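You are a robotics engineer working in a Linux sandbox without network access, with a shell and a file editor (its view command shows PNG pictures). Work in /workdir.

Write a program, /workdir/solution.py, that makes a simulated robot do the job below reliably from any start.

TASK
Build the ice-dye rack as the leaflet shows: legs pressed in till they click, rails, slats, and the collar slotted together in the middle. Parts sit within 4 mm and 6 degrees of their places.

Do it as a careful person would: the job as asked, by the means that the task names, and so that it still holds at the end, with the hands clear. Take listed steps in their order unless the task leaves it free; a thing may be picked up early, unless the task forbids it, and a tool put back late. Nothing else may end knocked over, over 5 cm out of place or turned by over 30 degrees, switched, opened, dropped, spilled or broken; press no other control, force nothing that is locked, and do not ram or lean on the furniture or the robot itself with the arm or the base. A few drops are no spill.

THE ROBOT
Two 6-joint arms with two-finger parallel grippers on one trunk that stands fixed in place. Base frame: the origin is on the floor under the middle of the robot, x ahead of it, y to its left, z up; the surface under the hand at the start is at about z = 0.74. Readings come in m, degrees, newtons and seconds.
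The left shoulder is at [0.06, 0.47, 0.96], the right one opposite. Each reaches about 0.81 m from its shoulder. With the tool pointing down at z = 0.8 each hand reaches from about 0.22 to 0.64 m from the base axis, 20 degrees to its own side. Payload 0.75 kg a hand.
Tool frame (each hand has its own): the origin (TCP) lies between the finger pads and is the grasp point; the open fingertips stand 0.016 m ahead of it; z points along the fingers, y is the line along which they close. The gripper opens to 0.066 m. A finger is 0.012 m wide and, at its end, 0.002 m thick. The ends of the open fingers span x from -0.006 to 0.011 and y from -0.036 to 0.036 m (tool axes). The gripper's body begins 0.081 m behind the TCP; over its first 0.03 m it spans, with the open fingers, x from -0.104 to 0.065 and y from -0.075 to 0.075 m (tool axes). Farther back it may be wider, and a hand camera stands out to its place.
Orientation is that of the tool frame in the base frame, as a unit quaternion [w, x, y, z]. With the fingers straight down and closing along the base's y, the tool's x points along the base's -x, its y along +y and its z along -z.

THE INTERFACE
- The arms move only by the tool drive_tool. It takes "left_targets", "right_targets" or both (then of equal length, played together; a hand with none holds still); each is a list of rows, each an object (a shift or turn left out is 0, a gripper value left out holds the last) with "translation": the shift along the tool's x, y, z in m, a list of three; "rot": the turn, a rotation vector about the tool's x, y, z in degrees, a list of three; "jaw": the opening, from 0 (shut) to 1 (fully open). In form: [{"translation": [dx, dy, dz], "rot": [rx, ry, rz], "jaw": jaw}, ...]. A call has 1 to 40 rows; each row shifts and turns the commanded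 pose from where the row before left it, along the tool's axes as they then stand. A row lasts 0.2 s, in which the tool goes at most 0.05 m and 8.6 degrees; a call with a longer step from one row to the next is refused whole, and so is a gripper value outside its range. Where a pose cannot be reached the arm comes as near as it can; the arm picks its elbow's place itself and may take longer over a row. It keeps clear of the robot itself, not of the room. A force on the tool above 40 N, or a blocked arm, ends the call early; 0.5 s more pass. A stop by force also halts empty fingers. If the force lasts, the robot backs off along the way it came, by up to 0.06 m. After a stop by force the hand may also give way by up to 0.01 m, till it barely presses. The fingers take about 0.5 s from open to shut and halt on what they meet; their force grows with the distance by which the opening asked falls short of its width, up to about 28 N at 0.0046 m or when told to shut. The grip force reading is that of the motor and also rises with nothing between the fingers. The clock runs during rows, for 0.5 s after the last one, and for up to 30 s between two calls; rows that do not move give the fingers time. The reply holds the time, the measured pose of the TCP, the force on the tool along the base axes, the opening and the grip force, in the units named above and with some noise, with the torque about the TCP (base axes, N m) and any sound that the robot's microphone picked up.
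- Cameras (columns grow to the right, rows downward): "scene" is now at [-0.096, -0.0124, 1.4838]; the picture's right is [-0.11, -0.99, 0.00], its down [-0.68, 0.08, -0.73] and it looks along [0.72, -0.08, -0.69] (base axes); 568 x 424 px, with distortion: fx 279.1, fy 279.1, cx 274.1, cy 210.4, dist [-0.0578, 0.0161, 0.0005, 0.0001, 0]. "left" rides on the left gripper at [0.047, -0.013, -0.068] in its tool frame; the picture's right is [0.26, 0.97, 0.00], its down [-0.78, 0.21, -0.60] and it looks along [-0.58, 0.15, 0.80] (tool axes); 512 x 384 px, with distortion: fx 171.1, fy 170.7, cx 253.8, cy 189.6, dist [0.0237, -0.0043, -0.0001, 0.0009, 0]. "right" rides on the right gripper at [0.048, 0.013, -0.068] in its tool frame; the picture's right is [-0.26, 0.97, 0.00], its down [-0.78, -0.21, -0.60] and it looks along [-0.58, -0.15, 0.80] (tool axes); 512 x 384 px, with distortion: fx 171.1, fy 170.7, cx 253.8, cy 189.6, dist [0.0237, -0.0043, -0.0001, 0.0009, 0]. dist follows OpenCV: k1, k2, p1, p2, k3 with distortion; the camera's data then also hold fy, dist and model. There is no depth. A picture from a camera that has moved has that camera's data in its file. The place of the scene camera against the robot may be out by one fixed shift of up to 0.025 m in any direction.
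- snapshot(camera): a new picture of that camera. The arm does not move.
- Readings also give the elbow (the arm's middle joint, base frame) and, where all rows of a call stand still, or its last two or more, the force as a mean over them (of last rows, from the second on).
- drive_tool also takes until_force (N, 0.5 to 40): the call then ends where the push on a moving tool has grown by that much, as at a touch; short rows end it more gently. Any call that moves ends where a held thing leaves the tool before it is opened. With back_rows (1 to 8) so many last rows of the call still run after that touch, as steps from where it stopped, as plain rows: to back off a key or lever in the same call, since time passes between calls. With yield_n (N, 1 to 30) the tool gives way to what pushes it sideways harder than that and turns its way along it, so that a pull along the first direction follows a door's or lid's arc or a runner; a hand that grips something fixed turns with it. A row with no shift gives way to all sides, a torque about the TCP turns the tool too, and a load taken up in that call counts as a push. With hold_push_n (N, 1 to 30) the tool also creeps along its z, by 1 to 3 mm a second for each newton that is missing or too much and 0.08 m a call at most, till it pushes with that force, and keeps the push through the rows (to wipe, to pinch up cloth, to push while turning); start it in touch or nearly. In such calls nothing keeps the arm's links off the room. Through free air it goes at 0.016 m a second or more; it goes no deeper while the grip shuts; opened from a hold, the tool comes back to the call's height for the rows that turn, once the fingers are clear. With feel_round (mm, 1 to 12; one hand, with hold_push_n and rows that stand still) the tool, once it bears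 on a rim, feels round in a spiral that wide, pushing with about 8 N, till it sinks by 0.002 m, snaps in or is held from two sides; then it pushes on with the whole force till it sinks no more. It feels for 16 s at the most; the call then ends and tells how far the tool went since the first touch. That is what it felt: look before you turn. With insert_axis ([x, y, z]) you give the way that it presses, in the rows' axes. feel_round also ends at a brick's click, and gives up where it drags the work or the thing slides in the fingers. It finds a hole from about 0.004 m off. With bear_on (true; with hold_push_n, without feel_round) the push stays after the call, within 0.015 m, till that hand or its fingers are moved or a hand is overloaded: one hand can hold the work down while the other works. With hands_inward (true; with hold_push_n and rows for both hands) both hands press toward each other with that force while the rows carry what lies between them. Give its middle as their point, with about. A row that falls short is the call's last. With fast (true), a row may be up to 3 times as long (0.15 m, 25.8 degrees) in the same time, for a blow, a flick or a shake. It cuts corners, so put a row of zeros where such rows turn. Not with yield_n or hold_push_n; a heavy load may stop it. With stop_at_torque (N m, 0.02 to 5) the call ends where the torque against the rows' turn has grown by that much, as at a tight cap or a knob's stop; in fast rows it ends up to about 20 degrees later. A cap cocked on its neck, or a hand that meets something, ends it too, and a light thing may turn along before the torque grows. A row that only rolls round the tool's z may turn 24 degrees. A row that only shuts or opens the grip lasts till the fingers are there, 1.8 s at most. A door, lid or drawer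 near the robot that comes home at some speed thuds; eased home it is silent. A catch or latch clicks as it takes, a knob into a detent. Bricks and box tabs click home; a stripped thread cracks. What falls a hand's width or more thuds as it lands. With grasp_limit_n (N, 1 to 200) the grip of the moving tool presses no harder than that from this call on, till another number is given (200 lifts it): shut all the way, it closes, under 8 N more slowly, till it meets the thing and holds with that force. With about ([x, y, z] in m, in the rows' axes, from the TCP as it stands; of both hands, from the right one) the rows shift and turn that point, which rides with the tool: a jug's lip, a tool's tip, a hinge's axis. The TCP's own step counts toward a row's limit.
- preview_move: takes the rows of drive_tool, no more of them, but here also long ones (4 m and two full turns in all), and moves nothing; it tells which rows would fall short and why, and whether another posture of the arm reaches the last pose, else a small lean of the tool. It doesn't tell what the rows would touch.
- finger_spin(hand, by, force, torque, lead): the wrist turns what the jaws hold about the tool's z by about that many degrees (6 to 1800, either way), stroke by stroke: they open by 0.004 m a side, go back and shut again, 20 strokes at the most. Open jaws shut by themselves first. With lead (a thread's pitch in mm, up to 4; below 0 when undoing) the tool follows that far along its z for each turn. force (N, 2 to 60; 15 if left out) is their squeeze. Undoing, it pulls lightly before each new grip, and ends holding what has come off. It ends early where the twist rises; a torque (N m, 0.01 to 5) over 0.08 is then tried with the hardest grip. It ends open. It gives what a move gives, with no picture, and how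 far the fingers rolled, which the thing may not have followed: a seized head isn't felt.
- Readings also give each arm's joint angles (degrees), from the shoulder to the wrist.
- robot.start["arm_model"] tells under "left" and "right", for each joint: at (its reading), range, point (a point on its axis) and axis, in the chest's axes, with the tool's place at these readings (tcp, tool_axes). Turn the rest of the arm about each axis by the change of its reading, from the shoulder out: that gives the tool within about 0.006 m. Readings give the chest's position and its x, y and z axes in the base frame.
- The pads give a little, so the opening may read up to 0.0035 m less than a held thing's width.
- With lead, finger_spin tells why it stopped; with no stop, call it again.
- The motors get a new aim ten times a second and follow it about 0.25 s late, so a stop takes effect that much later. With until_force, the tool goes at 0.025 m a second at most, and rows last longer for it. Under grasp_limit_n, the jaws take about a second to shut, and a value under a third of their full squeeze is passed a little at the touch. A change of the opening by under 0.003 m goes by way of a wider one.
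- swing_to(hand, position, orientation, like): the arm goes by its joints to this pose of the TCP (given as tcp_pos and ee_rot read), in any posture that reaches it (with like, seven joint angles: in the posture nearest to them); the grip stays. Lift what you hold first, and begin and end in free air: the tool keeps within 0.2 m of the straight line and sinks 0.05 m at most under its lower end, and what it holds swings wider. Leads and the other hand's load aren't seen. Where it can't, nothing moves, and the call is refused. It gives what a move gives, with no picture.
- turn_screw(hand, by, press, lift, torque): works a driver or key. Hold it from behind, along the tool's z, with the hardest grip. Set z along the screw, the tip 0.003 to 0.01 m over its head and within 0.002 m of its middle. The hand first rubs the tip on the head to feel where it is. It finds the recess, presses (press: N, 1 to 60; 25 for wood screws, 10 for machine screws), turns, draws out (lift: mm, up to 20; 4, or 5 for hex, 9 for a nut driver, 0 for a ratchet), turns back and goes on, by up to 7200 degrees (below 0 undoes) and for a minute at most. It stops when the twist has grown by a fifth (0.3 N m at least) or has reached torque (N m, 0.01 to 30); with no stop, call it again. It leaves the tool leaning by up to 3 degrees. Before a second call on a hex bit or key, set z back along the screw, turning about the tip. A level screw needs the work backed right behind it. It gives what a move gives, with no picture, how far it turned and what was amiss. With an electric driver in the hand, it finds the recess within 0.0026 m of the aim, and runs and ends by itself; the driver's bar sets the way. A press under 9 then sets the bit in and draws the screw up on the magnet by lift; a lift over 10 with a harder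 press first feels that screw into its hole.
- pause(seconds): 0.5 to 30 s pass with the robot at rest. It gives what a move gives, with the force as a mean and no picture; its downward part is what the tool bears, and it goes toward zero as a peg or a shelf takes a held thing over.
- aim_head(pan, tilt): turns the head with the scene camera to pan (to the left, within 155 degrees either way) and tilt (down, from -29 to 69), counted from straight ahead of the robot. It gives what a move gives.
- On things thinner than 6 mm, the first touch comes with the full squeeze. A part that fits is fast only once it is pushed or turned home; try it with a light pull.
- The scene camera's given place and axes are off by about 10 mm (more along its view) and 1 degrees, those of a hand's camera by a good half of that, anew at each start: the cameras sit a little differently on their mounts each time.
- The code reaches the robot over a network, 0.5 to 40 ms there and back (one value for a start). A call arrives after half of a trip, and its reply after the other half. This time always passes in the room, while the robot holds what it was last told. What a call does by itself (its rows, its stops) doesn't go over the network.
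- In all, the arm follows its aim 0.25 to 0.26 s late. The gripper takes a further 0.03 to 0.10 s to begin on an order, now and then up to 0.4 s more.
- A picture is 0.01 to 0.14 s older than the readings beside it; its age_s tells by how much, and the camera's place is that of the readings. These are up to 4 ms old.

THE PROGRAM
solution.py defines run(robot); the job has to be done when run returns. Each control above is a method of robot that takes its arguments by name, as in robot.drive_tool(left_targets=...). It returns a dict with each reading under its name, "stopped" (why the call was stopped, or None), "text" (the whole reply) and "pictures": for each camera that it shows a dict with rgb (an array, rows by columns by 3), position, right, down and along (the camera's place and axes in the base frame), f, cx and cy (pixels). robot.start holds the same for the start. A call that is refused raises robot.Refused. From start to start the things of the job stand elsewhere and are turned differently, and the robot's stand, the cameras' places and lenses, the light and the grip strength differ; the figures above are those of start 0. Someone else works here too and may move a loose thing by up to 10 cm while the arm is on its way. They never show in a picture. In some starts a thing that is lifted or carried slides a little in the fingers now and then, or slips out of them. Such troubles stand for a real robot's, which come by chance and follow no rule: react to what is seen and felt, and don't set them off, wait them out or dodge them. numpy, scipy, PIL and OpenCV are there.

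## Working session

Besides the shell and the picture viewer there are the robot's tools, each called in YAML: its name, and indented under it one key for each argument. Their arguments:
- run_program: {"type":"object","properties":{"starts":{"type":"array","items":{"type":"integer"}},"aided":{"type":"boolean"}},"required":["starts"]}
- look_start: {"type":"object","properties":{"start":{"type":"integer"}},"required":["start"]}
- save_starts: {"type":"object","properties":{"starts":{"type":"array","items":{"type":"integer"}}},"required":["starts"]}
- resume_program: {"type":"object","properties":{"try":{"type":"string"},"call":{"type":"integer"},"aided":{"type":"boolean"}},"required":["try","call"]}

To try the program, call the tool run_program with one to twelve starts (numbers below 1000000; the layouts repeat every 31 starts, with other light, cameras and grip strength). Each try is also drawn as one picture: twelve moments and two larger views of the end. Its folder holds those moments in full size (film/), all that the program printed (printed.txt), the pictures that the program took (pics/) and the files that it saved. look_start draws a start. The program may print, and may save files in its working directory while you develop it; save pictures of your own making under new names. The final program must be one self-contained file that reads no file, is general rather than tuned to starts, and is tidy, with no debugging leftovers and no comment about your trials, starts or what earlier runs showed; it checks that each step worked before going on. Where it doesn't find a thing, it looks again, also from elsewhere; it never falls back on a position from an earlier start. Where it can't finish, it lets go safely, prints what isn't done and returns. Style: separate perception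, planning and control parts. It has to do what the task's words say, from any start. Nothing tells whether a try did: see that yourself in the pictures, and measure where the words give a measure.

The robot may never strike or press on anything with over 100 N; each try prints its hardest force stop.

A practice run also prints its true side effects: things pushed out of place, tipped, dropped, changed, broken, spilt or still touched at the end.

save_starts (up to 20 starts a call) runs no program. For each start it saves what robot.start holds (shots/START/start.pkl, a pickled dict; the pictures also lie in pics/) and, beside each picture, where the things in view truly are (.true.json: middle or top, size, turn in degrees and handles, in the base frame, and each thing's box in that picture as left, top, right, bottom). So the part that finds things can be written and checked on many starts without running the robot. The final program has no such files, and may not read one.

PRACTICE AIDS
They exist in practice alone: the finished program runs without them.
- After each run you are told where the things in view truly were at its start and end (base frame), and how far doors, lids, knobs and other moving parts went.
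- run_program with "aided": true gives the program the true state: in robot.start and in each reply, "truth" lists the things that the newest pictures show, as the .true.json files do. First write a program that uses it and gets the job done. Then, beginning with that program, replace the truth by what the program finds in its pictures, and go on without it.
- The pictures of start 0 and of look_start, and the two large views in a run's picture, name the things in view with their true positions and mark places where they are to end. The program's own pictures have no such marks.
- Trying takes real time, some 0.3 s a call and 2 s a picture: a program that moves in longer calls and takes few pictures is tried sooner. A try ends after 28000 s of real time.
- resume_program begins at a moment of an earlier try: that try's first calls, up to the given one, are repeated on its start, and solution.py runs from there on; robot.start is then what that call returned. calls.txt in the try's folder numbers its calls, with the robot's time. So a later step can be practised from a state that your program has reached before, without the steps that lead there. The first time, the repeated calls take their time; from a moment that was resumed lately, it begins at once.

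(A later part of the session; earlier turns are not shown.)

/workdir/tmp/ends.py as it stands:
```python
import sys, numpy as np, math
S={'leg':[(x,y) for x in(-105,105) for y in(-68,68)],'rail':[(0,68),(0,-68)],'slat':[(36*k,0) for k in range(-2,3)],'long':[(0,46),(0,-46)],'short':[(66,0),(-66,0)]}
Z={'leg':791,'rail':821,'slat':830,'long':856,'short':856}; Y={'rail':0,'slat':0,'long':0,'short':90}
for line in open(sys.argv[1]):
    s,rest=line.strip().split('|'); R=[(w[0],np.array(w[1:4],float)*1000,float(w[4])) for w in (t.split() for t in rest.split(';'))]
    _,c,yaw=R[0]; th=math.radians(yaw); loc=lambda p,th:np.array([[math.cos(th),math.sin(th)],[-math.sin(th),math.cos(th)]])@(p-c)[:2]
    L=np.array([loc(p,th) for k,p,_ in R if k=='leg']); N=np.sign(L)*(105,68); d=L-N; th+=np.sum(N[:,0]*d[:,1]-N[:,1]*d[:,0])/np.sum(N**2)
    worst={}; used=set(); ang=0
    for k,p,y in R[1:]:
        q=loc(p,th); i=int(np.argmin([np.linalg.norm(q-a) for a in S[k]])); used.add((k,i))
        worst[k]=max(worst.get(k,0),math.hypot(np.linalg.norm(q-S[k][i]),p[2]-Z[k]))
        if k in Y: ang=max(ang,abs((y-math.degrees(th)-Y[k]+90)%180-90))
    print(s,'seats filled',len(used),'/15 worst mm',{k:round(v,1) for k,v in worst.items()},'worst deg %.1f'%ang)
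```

run_program:
  starts: [1215,1229,1230,1216,1209,1212,1219,1222,1225,1237]

```text
start 1215: the program ran to its end; ended at 699 s after 660 calls; force stops 0; side effects: none; picture: runs/051_start1215/film.png
truly, at the start (base frame, m): drip pan middle [0.528, -0.135, 0.761], turned -90.0 degrees; notched rail middle [0.367, 0.14, 0.76], turned -90.0 degrees; notched rail middle [0.422, 0.14, 0.76], turned -90.0 degrees; rack slat middle [0.557, 0.235, 0.761], turned -90.0 degrees; rack slat middle [0.628, 0.182, 0.76], turned -92.0 degrees; rack slat middle [0.557, 0.145, 0.761], turned -90.0 degrees; rack slat middle [0.557, 0.1, 0.761], turned -90.0 degrees; rack slat middle [0.657, -0.071, 0.755], turned 173.0 degrees; long collar wall middle [0.378, -0.41, 0.769], turned -90.0 degrees; short collar wall middle [0.668, -0.261, 0.769], turned 91.0 degrees; long collar wall middle [0.44, -0.378, 0.769], turned 93.0 degrees; short collar wall middle [0.568, -0.5, 0.769], turned -180.0 degrees; rack leg middle [0.309, -0.287, 0.772], turned 69.0 degrees; rack leg middle [0.311, -0.172, 0.772], turned 47.0 degrees; rack leg middle [0.671, -0.473, 0.781], turned -42.0 degrees; rack leg middle [0.47, -0.503, 0.781], turned 28.0 degrees
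truly, at the end (base frame, m): drip pan middle [0.451, -0.137, 0.761], turned -91.0 degrees; notched rail middle [0.52, -0.138, 0.821], turned -91.0 degrees; notched rail middle [0.384, -0.136, 0.821], turned -91.0 degrees; rack slat middle [0.455, -0.065, 0.83], turned -91.0 degrees; rack slat middle [0.451, -0.1, 0.83], turned 89.0 degrees; rack slat middle [0.452, -0.137, 0.83], turned 89.0 degrees; rack slat middle [0.453, -0.173, 0.83], turned 89.0 degrees; rack slat middle [0.45, -0.209, 0.83], turned -91.0 degrees; long collar wall middle [0.497, -0.138, 0.856], turned -91.0 degrees; short collar wall middle [0.45, -0.202, 0.856], turned -1.0 degrees; long collar wall middle [0.405, -0.135, 0.856], turned 89.0 degrees; short collar wall middle [0.452, -0.07, 0.856], turned 179.0 degrees; rack leg middle [0.381, -0.241, 0.791], turned 62.0 degrees; rack leg middle [0.517, -0.243, 0.791], turned 22.0 degrees; rack leg middle [0.521, -0.033, 0.791], turned -14.0 degrees; rack leg middle [0.385, -0.031, 0.791], turned 43.0 degrees
A slat does not seem to sit well; doing it over.
The rack is built.

start 1229: the program ran to its end; ended at 675 s after 611 calls; force stops 0; side effects: none; picture: runs/051_start1229/film.png
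truly, at the start (base frame, m): drip pan middle [0.436, -0.068, 0.761], turned -2.0 degrees; notched rail middle [0.317, 0.24, 0.76], turned -90.0 degrees; notched rail middle [0.372, 0.24, 0.76], turned -90.0 degrees; rack slat middle [0.507, 0.335, 0.761], turned -90.0 degrees; rack slat middle [0.507, 0.29, 0.761], turned -90.0 degrees; rack slat middle [0.579, 0.239, 0.76], turned -98.0 degrees; rack slat middle [0.507, 0.2, 0.761], turned -90.0 degrees; rack slat middle [0.507, 0.155, 0.761], turned -90.0 degrees; long collar wall middle [0.422, -0.378, 0.769], turned -178.0 degrees; short collar wall middle [0.441, -0.193, 0.769], turned 3.0 degrees; long collar wall middle [0.444, -0.341, 0.769], turned -179.0 degrees; short collar wall middle [0.424, -0.469, 0.765], turned 153.0 degrees; rack leg middle [0.297, -0.287, 0.781], turned -98.0 degrees; rack leg middle [0.431, -0.244, 0.781], turned -179.0 degrees; rack leg middle [0.534, -0.4, 0.781], turned -90.0 degrees; rack leg middle [0.663, -0.36, 0.749], turned -92.0 degrees
truly, at the end (base frame, m): drip pan middle [0.436, -0.069, 0.761], turned -2.0 degrees; notched rail middle [0.434, -0.138, 0.821], turned 178.0 degrees; notched rail middle [0.44, -0.002, 0.821], turned 178.0 degrees; rack slat middle [0.509, -0.073, 0.83], turned 178.0 degrees; rack slat middle [0.473, -0.073, 0.83], turned 178.0 degrees; rack slat middle [0.437, -0.067, 0.83], turned 178.0 degrees; rack slat middle [0.365, -0.069, 0.83], turned 178.0 degrees; rack slat middle [0.401, -0.068, 0.83], turned 178.0 degrees; long collar wall middle [0.435, -0.116, 0.856], turned 177.0 degrees; short collar wall middle [0.371, -0.066, 0.856], turned 87.0 degrees; long collar wall middle [0.439, -0.024, 0.856], turned -3.0 degrees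; short collar wall middle [0.502, -0.073, 0.856], turned 88.0 degrees; rack leg middle [0.544, -0.006, 0.791], turned 110.0 degrees; rack leg middle [0.329, -0.133, 0.791], turned -154.0 degrees; rack leg middle [0.334, 0.003, 0.791], turned -16.0 degrees; rack leg middle [0.538, -0.141, 0.791], turned -58.0 degrees
The rack is built.

start 1230: the program ran to its end; ended at 707 s after 656 calls; force stops 0; side effects: none; picture: runs/051_start1230/film.png
truly, at the start (base frame, m): drip pan middle [0.441, -0.161, 0.761], turned -5.0 degrees; notched rail middle [0.367, 0.14, 0.76], turned -90.0 degrees; notched rail middle [0.436, 0.202, 0.76], turned -89.0 degrees; rack slat middle [0.554, 0.254, 0.759], turned -79.0 degrees; rack slat middle [0.557, 0.19, 0.761], turned -90.0 degrees; rack slat middle [0.557, 0.145, 0.761], turned -90.0 degrees; rack slat middle [0.532, 0.007, 0.755], turned -75.0 degrees; rack slat middle [0.557, 0.055, 0.761], turned -90.0 degrees; long collar wall middle [0.378, -0.429, 0.769], turned -87.0 degrees; short collar wall middle [0.567, -0.44, 0.769], turned -180.0 degrees; long collar wall middle [0.411, -0.445, 0.769], turned -88.0 degrees; short collar wall middle [0.5, -0.533, 0.769], turned -109.0 degrees; rack leg middle [0.339, -0.488, 0.781], turned 11.0 degrees; rack leg middle [0.645, -0.161, 0.781], turned 149.0 degrees; rack leg middle [0.664, -0.247, 0.781], turned -139.0 degrees; rack leg middle [0.67, -0.43, 0.781], turned -35.0 degrees
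truly, at the end (base frame, m): drip pan middle [0.442, -0.16, 0.761], turned -5.0 degrees; notched rail middle [0.436, -0.228, 0.821], turned -4.0 degrees; notched rail middle [0.447, -0.093, 0.821], turned -4.0 degrees; rack slat middle [0.477, -0.164, 0.83], turned 176.0 degrees; rack slat middle [0.513, -0.166, 0.83], turned 176.0 degrees; rack slat middle [0.442, -0.16, 0.83], turned 176.0 degrees; rack slat middle [0.406, -0.158, 0.83], turned -5.0 degrees; rack slat middle [0.37, -0.154, 0.83], turned 176.0 degrees; long collar wall middle [0.446, -0.115, 0.856], turned 175.0 degrees; short collar wall middle [0.376, -0.156, 0.856], turned -95.0 degrees; long collar wall middle [0.438, -0.207, 0.856], turned 175.0 degrees; short collar wall middle [0.508, -0.167, 0.856], turned -95.0 degrees; rack leg middle [0.343, -0.084, 0.791], turned 67.0 degrees; rack leg middle [0.541, -0.236, 0.791], turned -167.0 degrees; rack leg middle [0.552, -0.101, 0.791], turned -98.0 degrees; rack leg middle [0.332, -0.22, 0.791], turned 65.0 degrees
A slat does not seem to sit well; doing it over.
The rack is built.

start 1216: the program ran to its end; ended at 685 s after 636 calls; force stops 0; side effects: none; picture: runs/051_start1216/film.png
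truly, at the start (base frame, m): drip pan middle [0.516, -0.004, 0.761], turned -87.0 degrees; notched rail middle [0.364, 0.346, 0.76], turned 91.0 degrees; notched rail middle [0.348, 0.029, 0.76], turned 73.0 degrees; rack slat middle [0.557, 0.385, 0.761], turned -90.0 degrees; rack slat middle [0.481, 0.354, 0.76], turned 89.0 degrees; rack slat middle [0.48, 0.3, 0.76], turned -100.0 degrees; rack slat middle [0.557, 0.25, 0.761], turned -90.0 degrees; rack slat middle [0.557, 0.205, 0.761], turned -90.0 degrees; long collar wall middle [0.375, -0.373, 0.769], turned 77.0 degrees; short collar wall middle [0.666, -0.14, 0.769], turned 92.0 degrees; long collar wall middle [0.469, -0.414, 0.767], turned 85.0 degrees; short collar wall middle [0.571, -0.436, 0.765], turned -87.0 degrees; rack leg middle [0.515, -0.421, 0.772], turned 116.0 degrees; rack leg middle [0.308, -0.171, 0.772], turned 54.0 degrees; rack leg middle [0.69, -0.277, 0.772], turned 119.0 degrees; rack leg middle [0.442, -0.222, 0.781], turned -52.0 degrees
truly, at the end (base frame, m): drip pan middle [0.444, 0.008, 0.761], turned -88.0 degrees; notched rail middle [0.512, 0.011, 0.821], turned -88.0 degrees; notched rail middle [0.377, 0.006, 0.821], turned 92.0 degrees; rack slat middle [0.441, 0.08, 0.83], turned -88.0 degrees; rack slat middle [0.444, 0.045, 0.83], turned 92.0 degrees; rack slat middle [0.448, -0.064, 0.83], turned -88.0 degrees; rack slat middle [0.444, 0.008, 0.83], turned -88.0 degrees; rack slat middle [0.446, -0.027, 0.83], turned -88.0 degrees; long collar wall middle [0.49, 0.011, 0.856], turned -88.0 degrees; short collar wall middle [0.447, -0.056, 0.856], turned 2.0 degrees; long collar wall middle [0.398, 0.008, 0.856], turned -88.0 degrees; short collar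 wall middle [0.442, 0.075, 0.856], turned 2.0 degrees; rack leg middle [0.515, -0.094, 0.791], turned -167.0 degrees; rack leg middle [0.508, 0.116, 0.791], turned 46.0 degrees; rack leg middle [0.372, 0.111, 0.791], turned 165.0 degrees; rack leg middle [0.379, -0.099, 0.791], turned -35.0 degrees
The rack is built.

start 1209: the program ran to its end; ended at 859 s after 746 calls; force stops 0; side effects: none; picture: runs/051_start1209/film.png
truly, at the start (base frame, m): drip pan middle [0.485, -0.026, 0.761], turned 173.0 degrees; notched rail middle [0.367, 0.29, 0.76], turned -90.0 degrees; notched rail middle [0.422, 0.29, 0.76], turned -90.0 degrees; rack slat middle [0.569, 0.39, 0.761], turned -90.0 degrees; rack slat middle [0.306, 0.323, 0.746], turned 0.0 degrees; rack slat middle [0.607, 0.301, 0.761], turned -98.0 degrees; rack slat middle [0.557, 0.25, 0.761], turned -90.0 degrees; rack slat middle [0.557, 0.205, 0.761], turned -90.0 degrees; long collar wall middle [0.349, -0.276, 0.769], turned -110.0 degrees; short collar wall middle [0.569, -0.274, 0.769], turned 177.0 degrees; long collar wall middle [0.54, -0.423, 0.767], turned 99.0 degrees; short collar wall middle [0.708, -0.293, 0.749], turned -76.0 degrees; rack leg middle [0.619, 0.166, 0.781], turned 78.0 degrees; rack leg middle [0.412, -0.318, 0.781], turned 144.0 degrees; rack leg middle [0.561, 0.151, 0.781], turned -79.0 degrees; rack leg middle [0.309, -0.143, 0.772], turned 94.0 degrees
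truly, at the end (base frame, m): drip pan middle [0.487, -0.027, 0.761], turned 173.0 degrees; notched rail middle [0.497, 0.041, 0.821], turned 173.0 degrees; notched rail middle [0.479, -0.094, 0.821], turned 173.0 degrees; rack slat middle [0.488, -0.027, 0.83], turned 173.0 degrees; rack slat middle [0.524, -0.031, 0.83], turned 173.0 degrees; rack slat middle [0.453, -0.021, 0.83], turned 173.0 degrees; rack slat middle [0.417, -0.017, 0.83], turned 173.0 degrees; rack slat middle [0.559, -0.036, 0.83], turned 173.0 degrees; long collar wall middle [0.483, -0.073, 0.856], turned -8.0 degrees; short collar wall middle [0.423, -0.018, 0.856], turned -97.0 degrees; long collar wall middle [0.494, 0.018, 0.856], turned -8.0 degrees; short collar wall middle [0.554, -0.036, 0.856], turned -97.0 degrees; rack leg middle [0.391, 0.054, 0.791], turned 118.0 degrees; rack leg middle [0.583, -0.108, 0.791], turned 108.0 degrees; rack leg middle [0.374, -0.081, 0.791], turned 90.0 degrees; bandana middle [0.686, -0.46, 0.765], its own corners [[0.665, -0.48, 0.741], [0.592, -0.407, 0.747], [0.672, -0.509, 0.765], [0.808, -0.466, 0.741]], 17% lying open
A slat does not seem to sit well; doing it over.
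A slat does not seem to sit well; doing it over.
The rack is built.

start 1212: the program ran to its end; ended at 702 s after 639 calls; force stops 0; side effects: none; picture: runs/051_start1212/film.png
truly, at the start (base frame, m): drip pan middle [0.478, -0.035, 0.761], turned -90.0 degrees; notched rail middle [0.31, 0.287, 0.76], turned 86.0 degrees; notched rail middle [0.372, 0.24, 0.76], turned -90.0 degrees; rack slat middle [0.507, 0.335, 0.761], turned -90.0 degrees; rack slat middle [0.507, 0.29, 0.761], turned -90.0 degrees; rack slat middle [0.507, 0.245, 0.761], turned -90.0 degrees; rack slat middle [0.507, 0.2, 0.761], turned -90.0 degrees; rack slat middle [0.507, 0.155, 0.761], turned -90.0 degrees; long collar wall middle [0.332, -0.011, 0.769], turned 90.0 degrees; short collar wall middle [0.586, -0.349, 0.769], turned -155.0 degrees; long collar wall middle [0.363, -0.353, 0.769], turned -64.0 degrees; short collar wall middle [0.474, -0.406, 0.769], turned -70.0 degrees; rack leg middle [0.546, -0.429, 0.781], turned 169.0 degrees; rack leg middle [0.292, 0.005, 0.781], turned 145.0 degrees; rack leg middle [0.341, -0.221, 0.781], turned 4.0 degrees; rack leg middle [0.716, -0.285, 0.772], turned -81.0 degrees
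truly, at the end (base frame, m): drip pan middle [0.386, -0.026, 0.761], turned -90.0 degrees; notched rail middle [0.455, -0.026, 0.821], turned -90.0 degrees; notched rail middle [0.319, -0.026, 0.821], turned -90.0 degrees; rack slat middle [0.387, -0.062, 0.83], turned 90.0 degrees; rack slat middle [0.386, 0.01, 0.83], turned -90.0 degrees; rack slat middle [0.387, -0.026, 0.83], turned -90.0 degrees; rack slat middle [0.386, 0.046, 0.83], turned -90.0 degrees; rack slat middle [0.387, -0.098, 0.83], turned -90.0 degrees; long collar wall middle [0.432, -0.026, 0.856], turned -90.0 degrees; short collar wall middle [0.385, -0.092, 0.856], turned 180.0 degrees; long collar wall middle [0.34, -0.026, 0.856], turned 90.0 degrees; short collar wall middle [0.387, 0.04, 0.856], turned -180.0 degrees; rack leg middle [0.319, 0.079, 0.791], turned -116.0 degrees; rack leg middle [0.455, 0.078, 0.791], turned 83.0 degrees; rack leg middle [0.318, -0.131, 0.791], turned 33.0 degrees; rack leg middle [0.454, -0.132, 0.791], turned -22.0 degrees
A slat does not seem to sit well; doing it over.
The rack is built.

start 1219: the program ran to its end; ended at 674 s after 624 calls; force stops 0; side effects: none; picture: runs/051_start1219/film.png
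truly, at the start (base frame, m): drip pan middle [0.439, -0.035, 0.761], turned 2.0 degrees; notched rail middle [0.367, 0.29, 0.76], turned -90.0 degrees; notched rail middle [0.328, 0.226, 0.76], turned 88.0 degrees; rack slat middle [0.488, 0.446, 0.753], turned 90.0 degrees; rack slat middle [0.574, 0.249, 0.761], turned -98.0 degrees; rack slat middle [0.557, 0.295, 0.761], turned -90.0 degrees; rack slat middle [0.484, 0.131, 0.755], turned 97.0 degrees; rack slat middle [0.419, 0.258, 0.755], turned -164.0 degrees; long collar wall middle [0.398, -0.182, 0.769], turned 176.0 degrees; short collar wall middle [0.472, -0.286, 0.769], turned -179.0 degrees; long collar wall middle [0.476, -0.439, 0.76], turned -171.0 degrees; short collar wall middle [0.565, -0.323, 0.769], turned 5.0 degrees; rack leg middle [0.651, 0.091, 0.781], turned -54.0 degrees; rack leg middle [0.348, -0.321, 0.781], turned 125.0 degrees; rack leg middle [0.557, -0.197, 0.781], turned -69.0 degrees; rack leg middle [0.611, -0.043, 0.781], turned 117.0 degrees
truly, at the end (base frame, m): drip pan middle [0.44, -0.034, 0.761], turned 2.0 degrees; notched rail middle [0.438, 0.033, 0.821], turned -178.0 degrees; notched rail middle [0.444, -0.102, 0.821], turned 2.0 degrees; rack slat middle [0.513, -0.032, 0.83], turned -178.0 degrees; rack slat middle [0.369, -0.037, 0.83], turned -177.0 degrees; rack slat middle [0.405, -0.036, 0.83], turned -177.0 degrees; rack slat middle [0.477, -0.033, 0.83], turned 2.0 degrees; rack slat middle [0.441, -0.033, 0.83], turned 3.0 degrees; long collar wall middle [0.442, -0.079, 0.856], turned 2.0 degrees; short collar wall middle [0.506, -0.03, 0.856], turned 92.0 degrees; long collar wall middle [0.438, 0.013, 0.856], turned 2.0 degrees; short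 collar wall middle [0.375, -0.036, 0.856], turned 92.0 degrees; rack leg middle [0.548, -0.098, 0.791], turned -127.0 degrees; rack leg middle [0.338, -0.106, 0.791], turned 157.0 degrees; rack leg middle [0.543, 0.038, 0.791], turned -2.0 degrees; rack leg middle [0.333, 0.03, 0.791], turned -136.0 degrees
The rack is built.

start 1222: the program ran to its end; ended at 813 s after 730 calls; force stops 0; side effects: none; picture: runs/051_start1222/film.png
truly, at the start (base frame, m): drip pan middle [0.464, -0.116, 0.761], turned 173.0 degrees; notched rail middle [0.317, 0.19, 0.76], turned -90.0 degrees; notched rail middle [0.372, 0.19, 0.76], turned -90.0 degrees; rack slat middle [0.508, 0.285, 0.761], turned -90.0 degrees; rack slat middle [0.508, 0.24, 0.761], turned -90.0 degrees; rack slat middle [0.508, 0.195, 0.761], turned -90.0 degrees; rack slat middle [0.508, 0.15, 0.761], turned -90.0 degrees; rack slat middle [0.508, 0.105, 0.761], turned -90.0 degrees; long collar wall middle [0.324, -0.456, 0.769], turned 83.0 degrees; short collar wall middle [0.617, -0.383, 0.769], turned -175.0 degrees; long collar wall middle [0.393, -0.36, 0.769], turned -90.0 degrees; short collar wall middle [0.436, -0.53, 0.745], turned 169.0 degrees; rack leg middle [0.29, -0.026, 0.781], turned -133.0 degrees; rack leg middle [0.538, -0.26, 0.781], turned -88.0 degrees; rack leg middle [0.265, -0.196, 0.772], turned -13.0 degrees; rack leg middle [0.429, -0.418, 0.781], turned -106.0 degrees
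truly, at the end (base frame, m): drip pan middle [0.429, -0.066, 0.761], turned 170.0 degrees; notched rail middle [0.418, -0.133, 0.821], turned 171.0 degrees; notched rail middle [0.441, 0.001, 0.821], turned -10.0 degrees; rack slat middle [0.465, -0.074, 0.83], turned 171.0 degrees; rack slat middle [0.359, -0.053, 0.83], turned 170.0 degrees; rack slat middle [0.501, -0.079, 0.83], turned 171.0 degrees; rack slat middle [0.43, -0.066, 0.83], turned 171.0 degrees; rack slat middle [0.394, -0.059, 0.83], turned 171.0 degrees; long collar wall middle [0.436, -0.02, 0.856], turned 171.0 degrees; short collar wall middle [0.364, -0.055, 0.856], turned -99.0 degrees; long collar wall middle [0.421, -0.111, 0.856], turned 171.0 degrees; short collar wall middle [0.494, -0.076, 0.856], turned 81.0 degrees; rack leg middle [0.314, -0.115, 0.791], turned -143.0 degrees; rack leg middle [0.336, 0.019, 0.791], turned 5.0 degrees; tie-dyed t-shirt middle [0.627, 0.447, 0.772], its own corners (two of the hem, then the upper outer ends) [[0.623, 0.526, 0.741], [0.631, 0.454, 0.741], [0.529, 0.398, 0.741], [0.704, 0.502, 0.741]], the middle of its top edge [0.604, 0.363, 0.745], 21% lying open; bandana middle [0.636, -0.56, 0.765], its own corners [[0.615, -0.58, 0.741], [0.542, -0.507, 0.747], [0.622, -0.609, 0.765], [0.758, -0.566, 0.741]], 17% lying open
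A slat does not seem to sit well; doing it over.
A slat has slipped out of the fingers; looking for it.
A long wall has slipped out of the fingers; looking for it.
The rack is built.

start 1225: the program ran to its end; ended at 689 s after 644 calls; force stops 0; side effects: none; picture: runs/051_start1225/film.png
truly, at the start (base frame, m): drip pan middle [0.527, 0.015, 0.761], turned -90.0 degrees; notched rail middle [0.367, 0.29, 0.76], turned -90.0 degrees; notched rail middle [0.427, 0.374, 0.76], turned -89.0 degrees; rack slat middle [0.642, 0.415, 0.755], turned -90.0 degrees; rack slat middle [0.557, 0.34, 0.761], turned -90.0 degrees; rack slat middle [0.557, 0.295, 0.761], turned -90.0 degrees; rack slat middle [0.308, 0.348, 0.746], turned 3.0 degrees; rack slat middle [0.557, 0.205, 0.761], turned -90.0 degrees; long collar wall middle [0.362, -0.09, 0.769], turned 73.0 degrees; short collar wall middle [0.548, -0.357, 0.769], turned -101.0 degrees; long collar wall middle [0.384, -0.349, 0.769], turned -88.0 degrees; short collar wall middle [0.654, -0.352, 0.769], turned 3.0 degrees; rack leg middle [0.694, -0.278, 0.772], turned 114.0 degrees; rack leg middle [0.582, -0.171, 0.781], turned 42.0 degrees; rack leg middle [0.332, -0.23, 0.781], turned 61.0 degrees; rack leg middle [0.504, -0.38, 0.781], turned -98.0 degrees
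truly, at the end (base frame, m): drip pan middle [0.433, 0.006, 0.761], turned -93.0 degrees; notched rail middle [0.502, 0.004, 0.821], turned -93.0 degrees; notched rail middle [0.365, 0.009, 0.821], turned -92.0 degrees; rack slat middle [0.436, 0.042, 0.83], turned -92.0 degrees; rack slat middle [0.434, 0.006, 0.83], turned -92.0 degrees; rack slat middle [0.431, -0.03, 0.83], turned -92.0 degrees; rack slat middle [0.438, 0.078, 0.83], turned -92.0 degrees; rack slat middle [0.43, -0.066, 0.83], turned -92.0 degrees; long collar wall middle [0.48, 0.004, 0.856], turned -93.0 degrees; short collar wall middle [0.438, 0.072, 0.856], turned -2.0 degrees; long collar wall middle [0.388, 0.009, 0.856], turned -93.0 degrees; short collar wall middle [0.43, -0.059, 0.856], turned -3.0 degrees; rack leg middle [0.496, -0.102, 0.791], turned 173.0 degrees; rack leg middle [0.37, 0.114, 0.791], turned 40.0 degrees; rack leg middle [0.506, 0.108, 0.791], turned -121.0 degrees; rack leg middle [0.36, -0.095, 0.791], turned -71.0 degrees
A long wall has slipped out of the fingers; looking for it.
The rack is built.

start 1237: the program ran to its end; ended at 706 s after 655 calls; force stops 0; side effects: none; picture: runs/051_start1237/film.png
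truly, at the start (base frame, m): drip pan middle [0.477, 0.015, 0.761], turned -90.0 degrees; notched rail middle [0.326, 0.332, 0.76], turned 90.0 degrees; notched rail middle [0.372, 0.29, 0.76], turned -90.0 degrees; rack slat middle [0.507, 0.385, 0.761], turned -90.0 degrees; rack slat middle [0.507, 0.34, 0.761], turned -90.0 degrees; rack slat middle [0.507, 0.295, 0.761], turned -90.0 degrees; rack slat middle [0.493, 0.253, 0.761], turned -88.0 degrees; rack slat middle [0.512, 0.194, 0.759], turned 102.0 degrees; long collar wall middle [0.337, -0.372, 0.769], turned -102.0 degrees; short collar wall middle [0.495, -0.317, 0.769], turned -149.0 degrees; long collar wall middle [0.443, -0.185, 0.769], turned -10.0 degrees; short collar wall middle [0.664, -0.284, 0.745], turned -83.0 degrees; rack leg middle [0.451, -0.442, 0.772], turned 169.0 degrees; rack leg middle [0.335, -0.244, 0.781], turned 59.0 degrees; rack leg middle [0.616, -0.015, 0.781], turned -105.0 degrees; rack leg middle [0.307, -0.075, 0.781], turned -151.0 degrees
truly, at the end (base frame, m): drip pan middle [0.385, -0.002, 0.761], turned -90.0 degrees; notched rail middle [0.453, -0.002, 0.821], turned -90.0 degrees; notched rail middle [0.316, -0.002, 0.821], turned -90.0 degrees; rack slat middle [0.385, -0.074, 0.83], turned 90.0 degrees; rack slat middle [0.386, -0.038, 0.83], turned 90.0 degrees; rack slat middle [0.384, 0.034, 0.83], turned -90.0 degrees; rack slat middle [0.386, 0.07, 0.83], turned -90.0 degrees; rack slat middle [0.385, -0.002, 0.83], turned 90.0 degrees; long collar wall middle [0.431, -0.002, 0.856], turned 91.0 degrees; short collar wall middle [0.385, 0.064, 0.856], turned 1.0 degrees; long collar wall middle [0.339, -0.003, 0.856], turned 91.0 degrees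; short collar wall middle [0.386, -0.069, 0.856], turned 0.0 degrees; rack leg middle [0.452, 0.103, 0.791], turned 19.0 degrees; rack leg middle [0.317, -0.107, 0.791], turned 77.0 degrees; rack leg middle [0.453, -0.107, 0.791], turned 165.0 degrees; rack leg middle [0.316, 0.103, 0.791], turned 75.0 degrees
The rack is built.
```

```bash
cd /workdir && cat > tmp/ends051.txt <<'EOF'
1215|pan .451 -.137 .761 -91;rail .52 -.138 .821 -91;rail .384 -.136 .821 -91;slat .455 -.065 .83 -91;slat .451 -.1 .83 89;slat .452 -.137 .83 89;slat .453 -.173 .83 89;slat .45 -.209 .83 -91;long .497 -.138 .856 -91;short .45 -.202 .856 -1;long .405 -.135 .856 89;short .452 -.07 .856 179;leg .381 -.241 .791 0;leg .517 -.243 .791 0;leg .521 -.033 .791 0;leg .385 -.031 .791 0
1229|pan .436 -.069 .761 -2;rail .434 -.138 .821 178;rail .44 -.002 .821 178;slat .509 -.073 .83 178;slat .473 -.073 .83 178;slat .437 -.067 .83 178;slat .365 -.069 .83 178;slat .401 -.068 .83 178;long .435 -.116 .856 177;short .371 -.066 .856 87;long .439 -.024 .856 -3;short .502 -.073 .856 88;leg .544 -.006 .791 0;leg .329 -.133 .791 0;leg .334 .003 .791 0;leg .538 -.141 .791 0
1230|pan .442 -.16 .761 -5;rail .436 -.228 .821 -4;rail .447 -.093 .821 -4;slat .477 -.164 .83 176;slat .513 -.166 .83 176;slat .442 -.16 .83 176;slat .406 -.158 .83 -5;slat .37 -.154 .83 176;long .446 -.115 .856 175;short .376 -.156 .856 -95;long .438 -.207 .856 175;short .508 -.167 .856 -95;leg .343 -.084 .791 0;leg .541 -.236 .791 0;leg .552 -.101 .791 0;leg .332 -.22 .791 0
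1216|pan .444 .008 .761 -88;rail .512 .011 .821 -88;rail .377 .006 .821 92;slat .441 .08 .83 -88;slat .444 .045 .83 92;slat .448 -.064 .83 -88;slat .444 .008 .83 -88;slat .446 -.027 .83 -88;long .49 .011 .856 -88;short .447 -.056 .856 2;long .398 .008 .856 -88;short .442 .075 .856 2;leg .515 -.094 .791 0;leg .508 .116 .791 0;leg .372 .111 .791 0;leg .379 -.099 .791 0
1209|pan .487 -.027 .761 173;rail .497 .041 .821 173;rail .479 -.094 .821 173;slat .488 -.027 .83 173;slat .524 -.031 .83 173;slat .453 -.021 .83 173;slat .417 -.017 .83 173;slat .559 -.036 .83 173;long .483 -.073 .856 -8;short .423 -.018 .856 -97;long .494 .018 .856 -8;short .554 -.036 .856 -97;leg .391 .054 .791 0;leg .583 -.108 .791 0;leg .374 -.081 .791 0
1212|pan .386 -.026 .761 -90;rail .455 -.026 .821 -90;rail .319 -.026 .821 -90;slat .387 -.062 .83 90;slat .386 .01 .83 -90;slat .387 -.026 .83 -90;slat .386 .046 .83 -90;slat .387 -.098 .83 -90;long .432 -.026 .856 -90;short .385 -.092 .856 180;long .34 -.026 .856 90;short .387 .04 .856 -180;leg .319 .079 .791 0;leg .455 .078 .791 0;leg .318 -.131 .791 0;leg .454 -.132 .791 0
1219|pan .44 -.034 .761 2;rail .438 .033 .821 -178;rail .444 -.102 .821 2;slat .513 -.032 .83 -178;slat .369 -.037 .83 -177;slat .405 -.036 .83 -177;slat .477 -.033 .83 2;slat .441 -.033 .83 3;long .442 -.079 .856 2;short .506 -.03 .856 92;long .438 .013 .856 2;short .375 -.036 .856 92;leg .548 -.098 .791 0;leg .338 -.106 .791 0;leg .543 .038 .791 0;leg .333 .03 .791 0
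1222|pan .429 -.066 .761 170;rail .418 -.133 .821 171;rail .441 .001 .821 -10;slat .465 -.074 .83 171;slat .359 -.053 .83 170;slat .501 -.079 .83 171;slat .43 -.066 .83 171;slat .394 -.059 .83 171;long .436 -.02 .856 171;short .364 -.055 .856 -99;long .421 -.111 .856 171;short .494 -.076 .856 81;leg .314 -.115 .791 0;leg .336 .019 .791 0
1225|pan .433 .006 .761 -93;rail .502 .004 .821 -93;rail .365 .009 .821 -92;slat .436 .042 .83 -92;slat .434 .006 .83 -92;slat .431 -.03 .83 -92;slat .438 .078 .83 -92;slat .43 -.066 .83 -92;long .48 .004 .856 -93;short .438 .072 .856 -2;long .388 .009 .856 -93;short .43 -.059 .856 -3;leg .496 -.102 .791 0;leg .37 .114 .791 0;leg .506 .108 .791 0;leg .36 -.095 .791 0
1237|pan .385 -.002 .761 -90;rail .453 -.002 .821 -90;rail .316 -.002 .821 -90;slat .385 -.074 .83 90;slat .386 -.038 .83 90;slat .384 .034 .83 -90;slat .386 .07 .83 -90;slat .385 -.002 .83 90;long .431 -.002 .856 91;short .385 .064 .856 1;long .339 -.003 .856 91;short .386 -.069 .856 0;leg .452 .103 .791 0;leg .317 -.107 .791 0;leg .453 -.107 .791 0;leg .316 .103 .791 0
EOF
python3 tmp/ends.py tmp/ends051.txt; ls runs/051_start1222 runs/051_start1222/film; for s in 1215 1229 1230 1216 1209 1212 1219 1222 1225 1237; do echo $s $(grep -c -i -E "snap|click" runs/051_start$s/calls.txt) $(grep -c -i thud runs/051_start$s/calls.txt); done; head -5 runs/051_start1222/calls.txt | cut -c1-200
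```

```text
1215 seats filled 15 /15 worst mm {'rail': 1.0, 'slat': 2.7, 'long': 1.2, 'short': 1.0, 'leg': 0.3} worst deg 0.0
1229 seats filled 15 /15 worst mm {'rail': 1.6, 'slat': 3.1, 'long': 1.5, 'short': 1.3, 'leg': 0.8} worst deg 0.7
1230 seats filled 15 /15 worst mm {'rail': 0.9, 'slat': 1.4, 'long': 1.2, 'short': 1.8, 'leg': 0.6} worst deg 0.6
1216 seats filled 15 /15 worst mm {'rail': 1.0, 'slat': 1.6, 'long': 1.6, 'short': 2.1, 'leg': 0.8} worst deg 0.0
1209 seats filled 14 /15 worst mm {'rail': 1.5, 'slat': 2.2, 'long': 1.9, 'short': 1.7, 'leg': 0.5} worst deg 0.7
1212 seats filled 15 /15 worst mm {'rail': 1.1, 'slat': 1.4, 'long': 0.3, 'short': 0.6, 'leg': 0.9} worst deg 0.3
1219 seats filled 15 /15 worst mm {'rail': 1.4, 'slat': 1.4, 'long': 1.1, 'short': 1.5, 'leg': 0.6} worst deg 0.8
1222 seats filled 13 /15 worst mm {'rail': 0.6, 'slat': 2.0, 'long': 1.0, 'short': 1.1, 'leg': 1.0} worst deg 0.7
1225 seats filled 15 /15 worst mm {'rail': 1.6, 'slat': 1.6, 'long': 1.2, 'short': 1.9, 'leg': 0.6} worst deg 0.7
1237 seats filled 15 /15 worst mm {'rail': 1.0, 'slat': 1.2, 'long': 0.8, 'short': 1.3, 'leg': 0.7} worst deg 0.8
runs/051_start1222:
calls.txt
film
film.png
pics
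printed.txt
solution.py

runs/051_start1222/film:
00_0s.png
01_33s.png
02_68s.png
03_105s.png
04_150s.png
05_208s.png
06_257s.png
07_357s.png
08_499s.png
09_617s.png
10_723s.png
11_813s.png
1215 119 0
1229 107 0
1230 114 0
1216 109 0
1209 136 0
1212 112 0
1219 106 0
1222 130 0
1225 107 0
1237 115 0
1 1.2 s aim_head
2 2.0 s swing_to
3 2.7 s swing_to
4 3.7 s drive_tool
5 6.0 s drive_tool
```

View /workdir/runs/051_start1222/film.png

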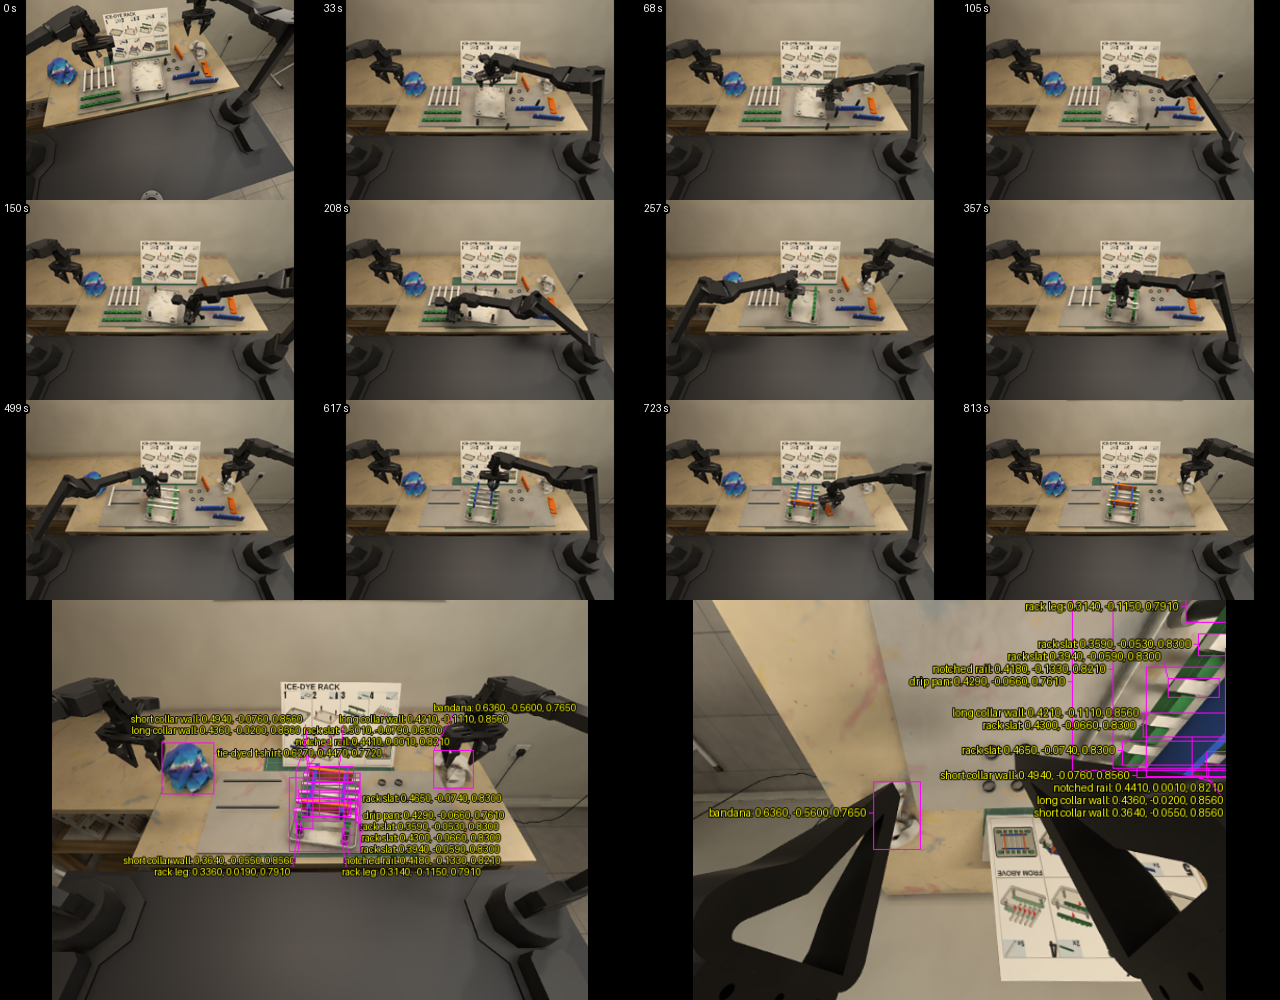

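```bash
cd /workdir && cat src/z_debug.py | sed -n 1,120p | cut -c1-220; grep -E "ACCEPT|END" runs/050_start1130/debug.txt | cut -c1-160
```

```text
# ---------------- debug layer (never part of the final program) ----------------
import pickle, time, os
np.set_printoptions(precision=1, suppress=True, linewidth=200)
KIND={'drip pan':'pan','notched rail':'rail','rack slat':'slat','rack leg':'leg','long collar wall':'long wall','short collar wall':'short wall'}
class Dbg:
    f=None; n=0; b=None; depth=0; truth=None; calls=[]; t=0
def say(*a):
    if Dbg.f is None: Dbg.f=open('debug.txt','w',buffering=1)
    print('%6.1f %4.0f'%(Dbg.t,time.process_time()),' '*Dbg.depth,*a,file=Dbg.f)
def name(x):
    if isinstance(x,Part): return '%s%d'%(x.kind[:2],(x.rows.start-66)//6)
    if isinstance(x,Way):
        G=x.grasp.T; return '%s[site %s%s lean %.0f open %.0f c%.1f]'%(x.hand[0],G[:3,3]*1000,'' if x.grasp.start is G else ' askew',math.degrees(math.asin(np.clip(cross(x.grasp.approach,G[:3,2])@G[:3,1],-1,1))),x.openin
    if isinstance(x,Seat): return 'seat(%s %.0f %.0f)'%(x.kind,*(x.T[:2,3]*1000))
    if isinstance(x,Plan): return 'plan c%.1f %s %s%s -> %s %s'%(x.cost,name(x.part),name(x.pick),' HANDOVER' if x.taker else '',name(x.place),name(x.seat))
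    if hasattr(x,"matches"): return ""
    if isinstance(x,np.ndarray): return str(x[:3,3]*1000) if x.shape==(4,4) else str(x*1000)
    if isinstance(x,(tuple,list)): return '('+' '.join(map(name,x))+')'
    if isinstance(x,float): return '%.4g'%x
    return '' if callable(x) else str(x)
def traced(cls,fn,quiet=False):
    if not hasattr(cls,fn): return
    orig=getattr(cls,fn)
    def wrapper(self,*a,**k):
        if not quiet: say('>',fn,*[name(x) for x in a])
        Dbg.depth+=1
        try: r=orig(self,*a,**k)
        finally: Dbg.depth-=1
        if r is not None or quiet: say('<',fn,*([name(x) for x in a] if quiet else []),'=',name(r))
        return r
    setattr(cls,fn,wrapper)
for fn in 'survey search rethink inspect confirm reseat review move deliver put_down unclick finish'.split(): traced(Builder,fn)
for fn in 'recover take hand_over drag_pan lower release let_go ease_in rake'.split(): traced(Skills,fn)
traced(Planner,'pan_place',True)
_accept=Builder.accept
def accept(self,part,seat,match):
    own=difference(self.belief.pose(part),self.belief.pose(seat.base)@seat.T); R=self.belief.pose(seat.base)[:3,:3]
    sh,tn=self.planner.off_seat(part,seat); say('ACCEPT?',name(part),R.T@own[:3]*1000,'%.1f mm %.1f deg'%(sh*1000,tn/DEG)); _accept(self,part,seat,match)
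Builder.accept=accept
def _wrap_fit(fn):
    orig=getattr(Skills,fn)
    def w(self,part,seat,approach):
        r=None
        try: r=orig(self,part,seat,approach); return r
        finally: say('DESCENDED',r,'h %.1f beside %.1f'%(approach.height()*1000,approach.beside()*1000),self.motion.sounds)
    setattr(Skills,fn,w)
_wrap_fit('fit'); _wrap_fit('stand')
_next=Builder.next_move
def next_move(self):
    if Dbg.t>CAP: say('TIME CAP'); return False
    try: return _next(self)
    except Stopped: raise
    except Exception:
        import traceback; say('STOPPED EXC',traceback.format_exc()); print('EXC',traceback.format_exc()[-600:]); raise
Builder.next_move=next_move
CAP=2000
_bear=Motion.bear
def bear(self,hand,force,point):
    a=self.belief.pose(hand); _bear(self,hand,force,point); say('bear',force,'moved',difference(self.belief.pose(hand),a)[:3]*1000,'F',np.array(self.reply[hand+'_ft_force']))
Motion.bear=bear
_finish=Builder.finish
def finish(self):
    _finish(self); dump()
    for p in self.belief.parts:
        if p.seat: say('END',name(p),name(p.seat),(p.local-p.seat.T)[:3,3]*1000)
Builder.finish=finish
traced(Motion,'grip',True)
_init=Builder.__init__
def init(self,robot):
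    _init(self,robot); Dbg.b=self; os.makedirs('looks',exist_ok=True)
    pickle.dump({k:v for k,v in robot.start.items()},open('looks/start.pkl','wb'))
Builder.__init__=init
def state(b):
    e,P,parts=b.errors.copy(),b.P.copy(),[dict(vars(p)) for p in b.parts]
    for d in parts:
        d.pop('shape'); d['parent']=b.parts.index(d['parent']) if isinstance(d['parent'],Part) else d['parent']
        d['seat']=d['seat'] and {k:v for k,v in vars(d['seat']).items() if k!='base'}
    return e,P.astype(np.float64),parts,dict(b.q),dict(b.gap),dict(b.seen_at)
_shoot=Eyes.shoot
def shoot(self,camera):
    r=self.robot.snapshot(camera=camera); Dbg.truth=r.get('truth'); return r['pictures'][camera]
Eyes.shoot=shoot
_study=Eyes.study
def study(self,camera,data,parts,search=(),fallen=False):
    b=self.belief; Dbg.n+=1
    ok,png=cv2.imencode('.png',np.asarray(data['rgb'],np.uint8))
    pickle.dump((state(b),camera,dict(data,rgb=png),[b.parts.index(p) for p in parts],list(search),Dbg.truth),open('looks/%03d.pkl'%Dbg.n,'wb'))
    before={p:inv(b.pose(camera))@b.pose(p) for p in parts if p.local is not None and camera in HANDS}
    v=_study(self,camera,data,parts,search,fallen); out=[]
    for p,m in v.matches.items():
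        txt='%s:%.2f/%.1f%s'%(name(p),m.score,m.seen,'' if m.good else ' LOST' if p.lost else ' bad')
        if p in before and p in parts[:2]:
            d=difference(inv(b.pose(camera))@b.pose(p),before[p]); txt+=' d%s %s'%(d[:3]*1000,d[3:]/DEG)
        out.append(txt)
    say('look',Dbg.n,camera,' '.join(out))
    return v
Eyes.study=study
_send=Motion.send
def send(self,rows):
    try: _send(self,rows)
    finally:
        rep=self.reply; Dbg.t=rep['t']
        Dbg.calls.append({k:v for k,v in rep.items() if k not in('truth','pictures','text')}|{'aim':dict(self.aim),'goal':dict(self.goal),'side':dict(self.side),'trim':dict(self.trim),'held':bool(self.belief.held()),'row
        if rep['stopped']: say('STOPPED',rep['stopped'])
        if any('out of reach' in k for k in rep): say('STOPPED',rep['text'][:200].replace('\n',' '),[v for k,v in rep.items() if 'out of reach' in k])
        if rep.get('heard'): say('SOUND',repr(rep['heard']))
Motion.send=send
_anchor=Motion.anchor
def anchor(self,hand):
    r=self.reply; was=self.steps[hand]>self.MOST_STEPS; d=(self.goal[hand]-self.belief.q[hand])/DEG; _anchor(self,hand)
    if self.reply is not r or was: say('ANCHOR',hand,'adrift' if was else d,'refused' if self.reply is r else 'moved %s'%(difference(read_pose(self.reply,hand),read_pose(r,hand))[:3]*1000))
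Motion.anchor=anchor
_steer=Motion.steer
def steer(self,hand,T,*a,**k):
    r=_steer(self,hand,T,*a,**k); d=difference(self.belief.pose(hand),T)
    say('steer z%.1f err'%(T[2,3]*1000),d[:3]*1000,d[3:]/DEG,'F',np.array(self.reply[hand+'_ft_force'])); return r
Motion.steer=steer
def dump(): pickle.dump(Dbg.calls,open('calls.pkl','wb'))
  61.8   21     DESCENDED True h -0.0 beside 1.7 ['snap']
  66.2   21    ACCEPT? le19 [-0.  -0.1  0. ] 0.1 mm 0.1 deg
  96.0   22     DESCENDED True h -0.1 beside 0.6 ['snap']
 100.3   22    ACCEPT? le17 [-0.  -0.1  0.1] 0.2 mm 0.4 deg
 124.8   23     DESCENDED True h 0.3 beside 0.6 ['snap']
 129.1   23    ACCEPT? le20 [-0.1 -0.   0. ] 0.1 mm 0.1 deg
 154.4   24     DESCENDED True h -0.2 beside 3.8 ['snap']
 158.5   24    ACCEPT? le18 [ 0.  0. -0.] 0.0 mm 0.2 deg
 191.9   25     DESCENDED True h 0.2 beside 0.9 []
 196.2   25    ACCEPT? ra3 [-0.4  0.2  0. ] 0.5 mm 0.5 deg
 390.2   79     DESCENDED True h -0.0 beside 1.1 []
 394.5   79    ACCEPT? ra2 [-0.3  0.5  0. ] 0.6 mm 0.2 deg
 432.1   80     DESCENDED True h 0.1 beside 1.0 []
 436.2   81    ACCEPT? sl13 [ 0.1  1.1 -0. ] 1.1 mm 0.1 deg
 464.9   82     DESCENDED True h 0.0 beside 0.4 []
 469.9   82    ACCEPT? sl11 [-0.1 -0.4 -0.1] 0.5 mm 0.4 deg
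 494.4   83    ACCEPT? sl13 [ 0.  -0.3  0. ] 0.3 mm 0.2 deg
 540.5   84     DESCENDED True h -0.8 beside 0.3 []
 544.9   84    ACCEPT? sl10 [-0.3  0.6 -0.1] 0.7 mm 0.6 deg
 575.9   85     DESCENDED True h -0.7 beside 1.2 []
 580.1   85    ACCEPT? sl14 [-0.2  0.1 -0. ] 0.2 mm 0.2 deg
 612.5   86     DESCENDED True h 0.3 beside 0.7 []
 616.9   86    ACCEPT? sl12 [-0.1 -0.1 -0.2] 0.2 mm 0.6 deg
 655.1   87     DESCENDED True h 1.7 beside 0.7 []
 659.3   87    ACCEPT? lo5 [ 1.1  0.3 -0.1] 1.1 mm 0.5 deg
 697.1   88     DESCENDED True h 1.6 beside 2.1 []
 701.5   88    ACCEPT? lo4 [1.9 1.8 0.2] 2.6 mm 0.1 deg
 727.5   89      ACCEPT? lo4 [-1.5 -3.  -0.1] 3.3 mm 0.3 deg
 753.6   91        ACCEPT? lo4 [ 0.9 -0.6 -0.2] 1.1 mm 0.2 deg
 793.4   92     DESCENDED True h 0.2 beside 1.5 []
 797.6   92    ACCEPT? sh8 [ 0.8 -1.5 -0.2] 1.7 mm 0.5 deg
 893.6   97     DESCENDED True h 0.0 beside 0.6 []
 897.8   97    ACCEPT? sh7 [1.3 0.7 0. ] 1.5 mm 0.4 deg
 911.2   98  END ra2 seat(rail 0 -68) [ 0.2  0.3 -0.2]
 911.2   98  END ra3 seat(rail 0 68) [-0.5  0.1 -0.1]
 911.2   98  END lo4 seat(long wall 0 46) [ 1.4 -0.7 -0.1]
 911.2   98  END lo5 seat(long wall 0 -46) [ 0.7 -0.6  0.2]
 911.2   98  END sh7 seat(short wall -66 0) [ 1.3  1.2 -0. ]
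 911.2   98  END sh8 seat(short wall 66 0) [ 0.6 -2.3 -0.1]
 911.2   98  END sl10 seat(slat -72 0) [-0.4 -0.8 -0.4]
 911.2   98  END sl11 seat(slat 36 0) [ 0.3  0.  -0.2]
 911.2   98  END sl12 seat(slat -36 0) [-0.1  0.5 -0.5]
 911.2   98  END sl13 seat(slat 72 0) [-0.4 -0.9 -0.4]
 911.2   98  END sl14 seat(slat 0 0) [-0.5  0.7 -0.4]
 911.2   98  END le17 seat(leg -105 -68) [-0.2 -0.2 -0. ]
 911.2   98  END le18 seat(leg 105 68) [ 0.  0. -0.]
 911.2   98  END le19 seat(leg 105 -68) [ 0.  -0.3 -0. ]
 911.2   98  END le20 seat(leg -105 68) [-0.1 -0.1  0.1]
```

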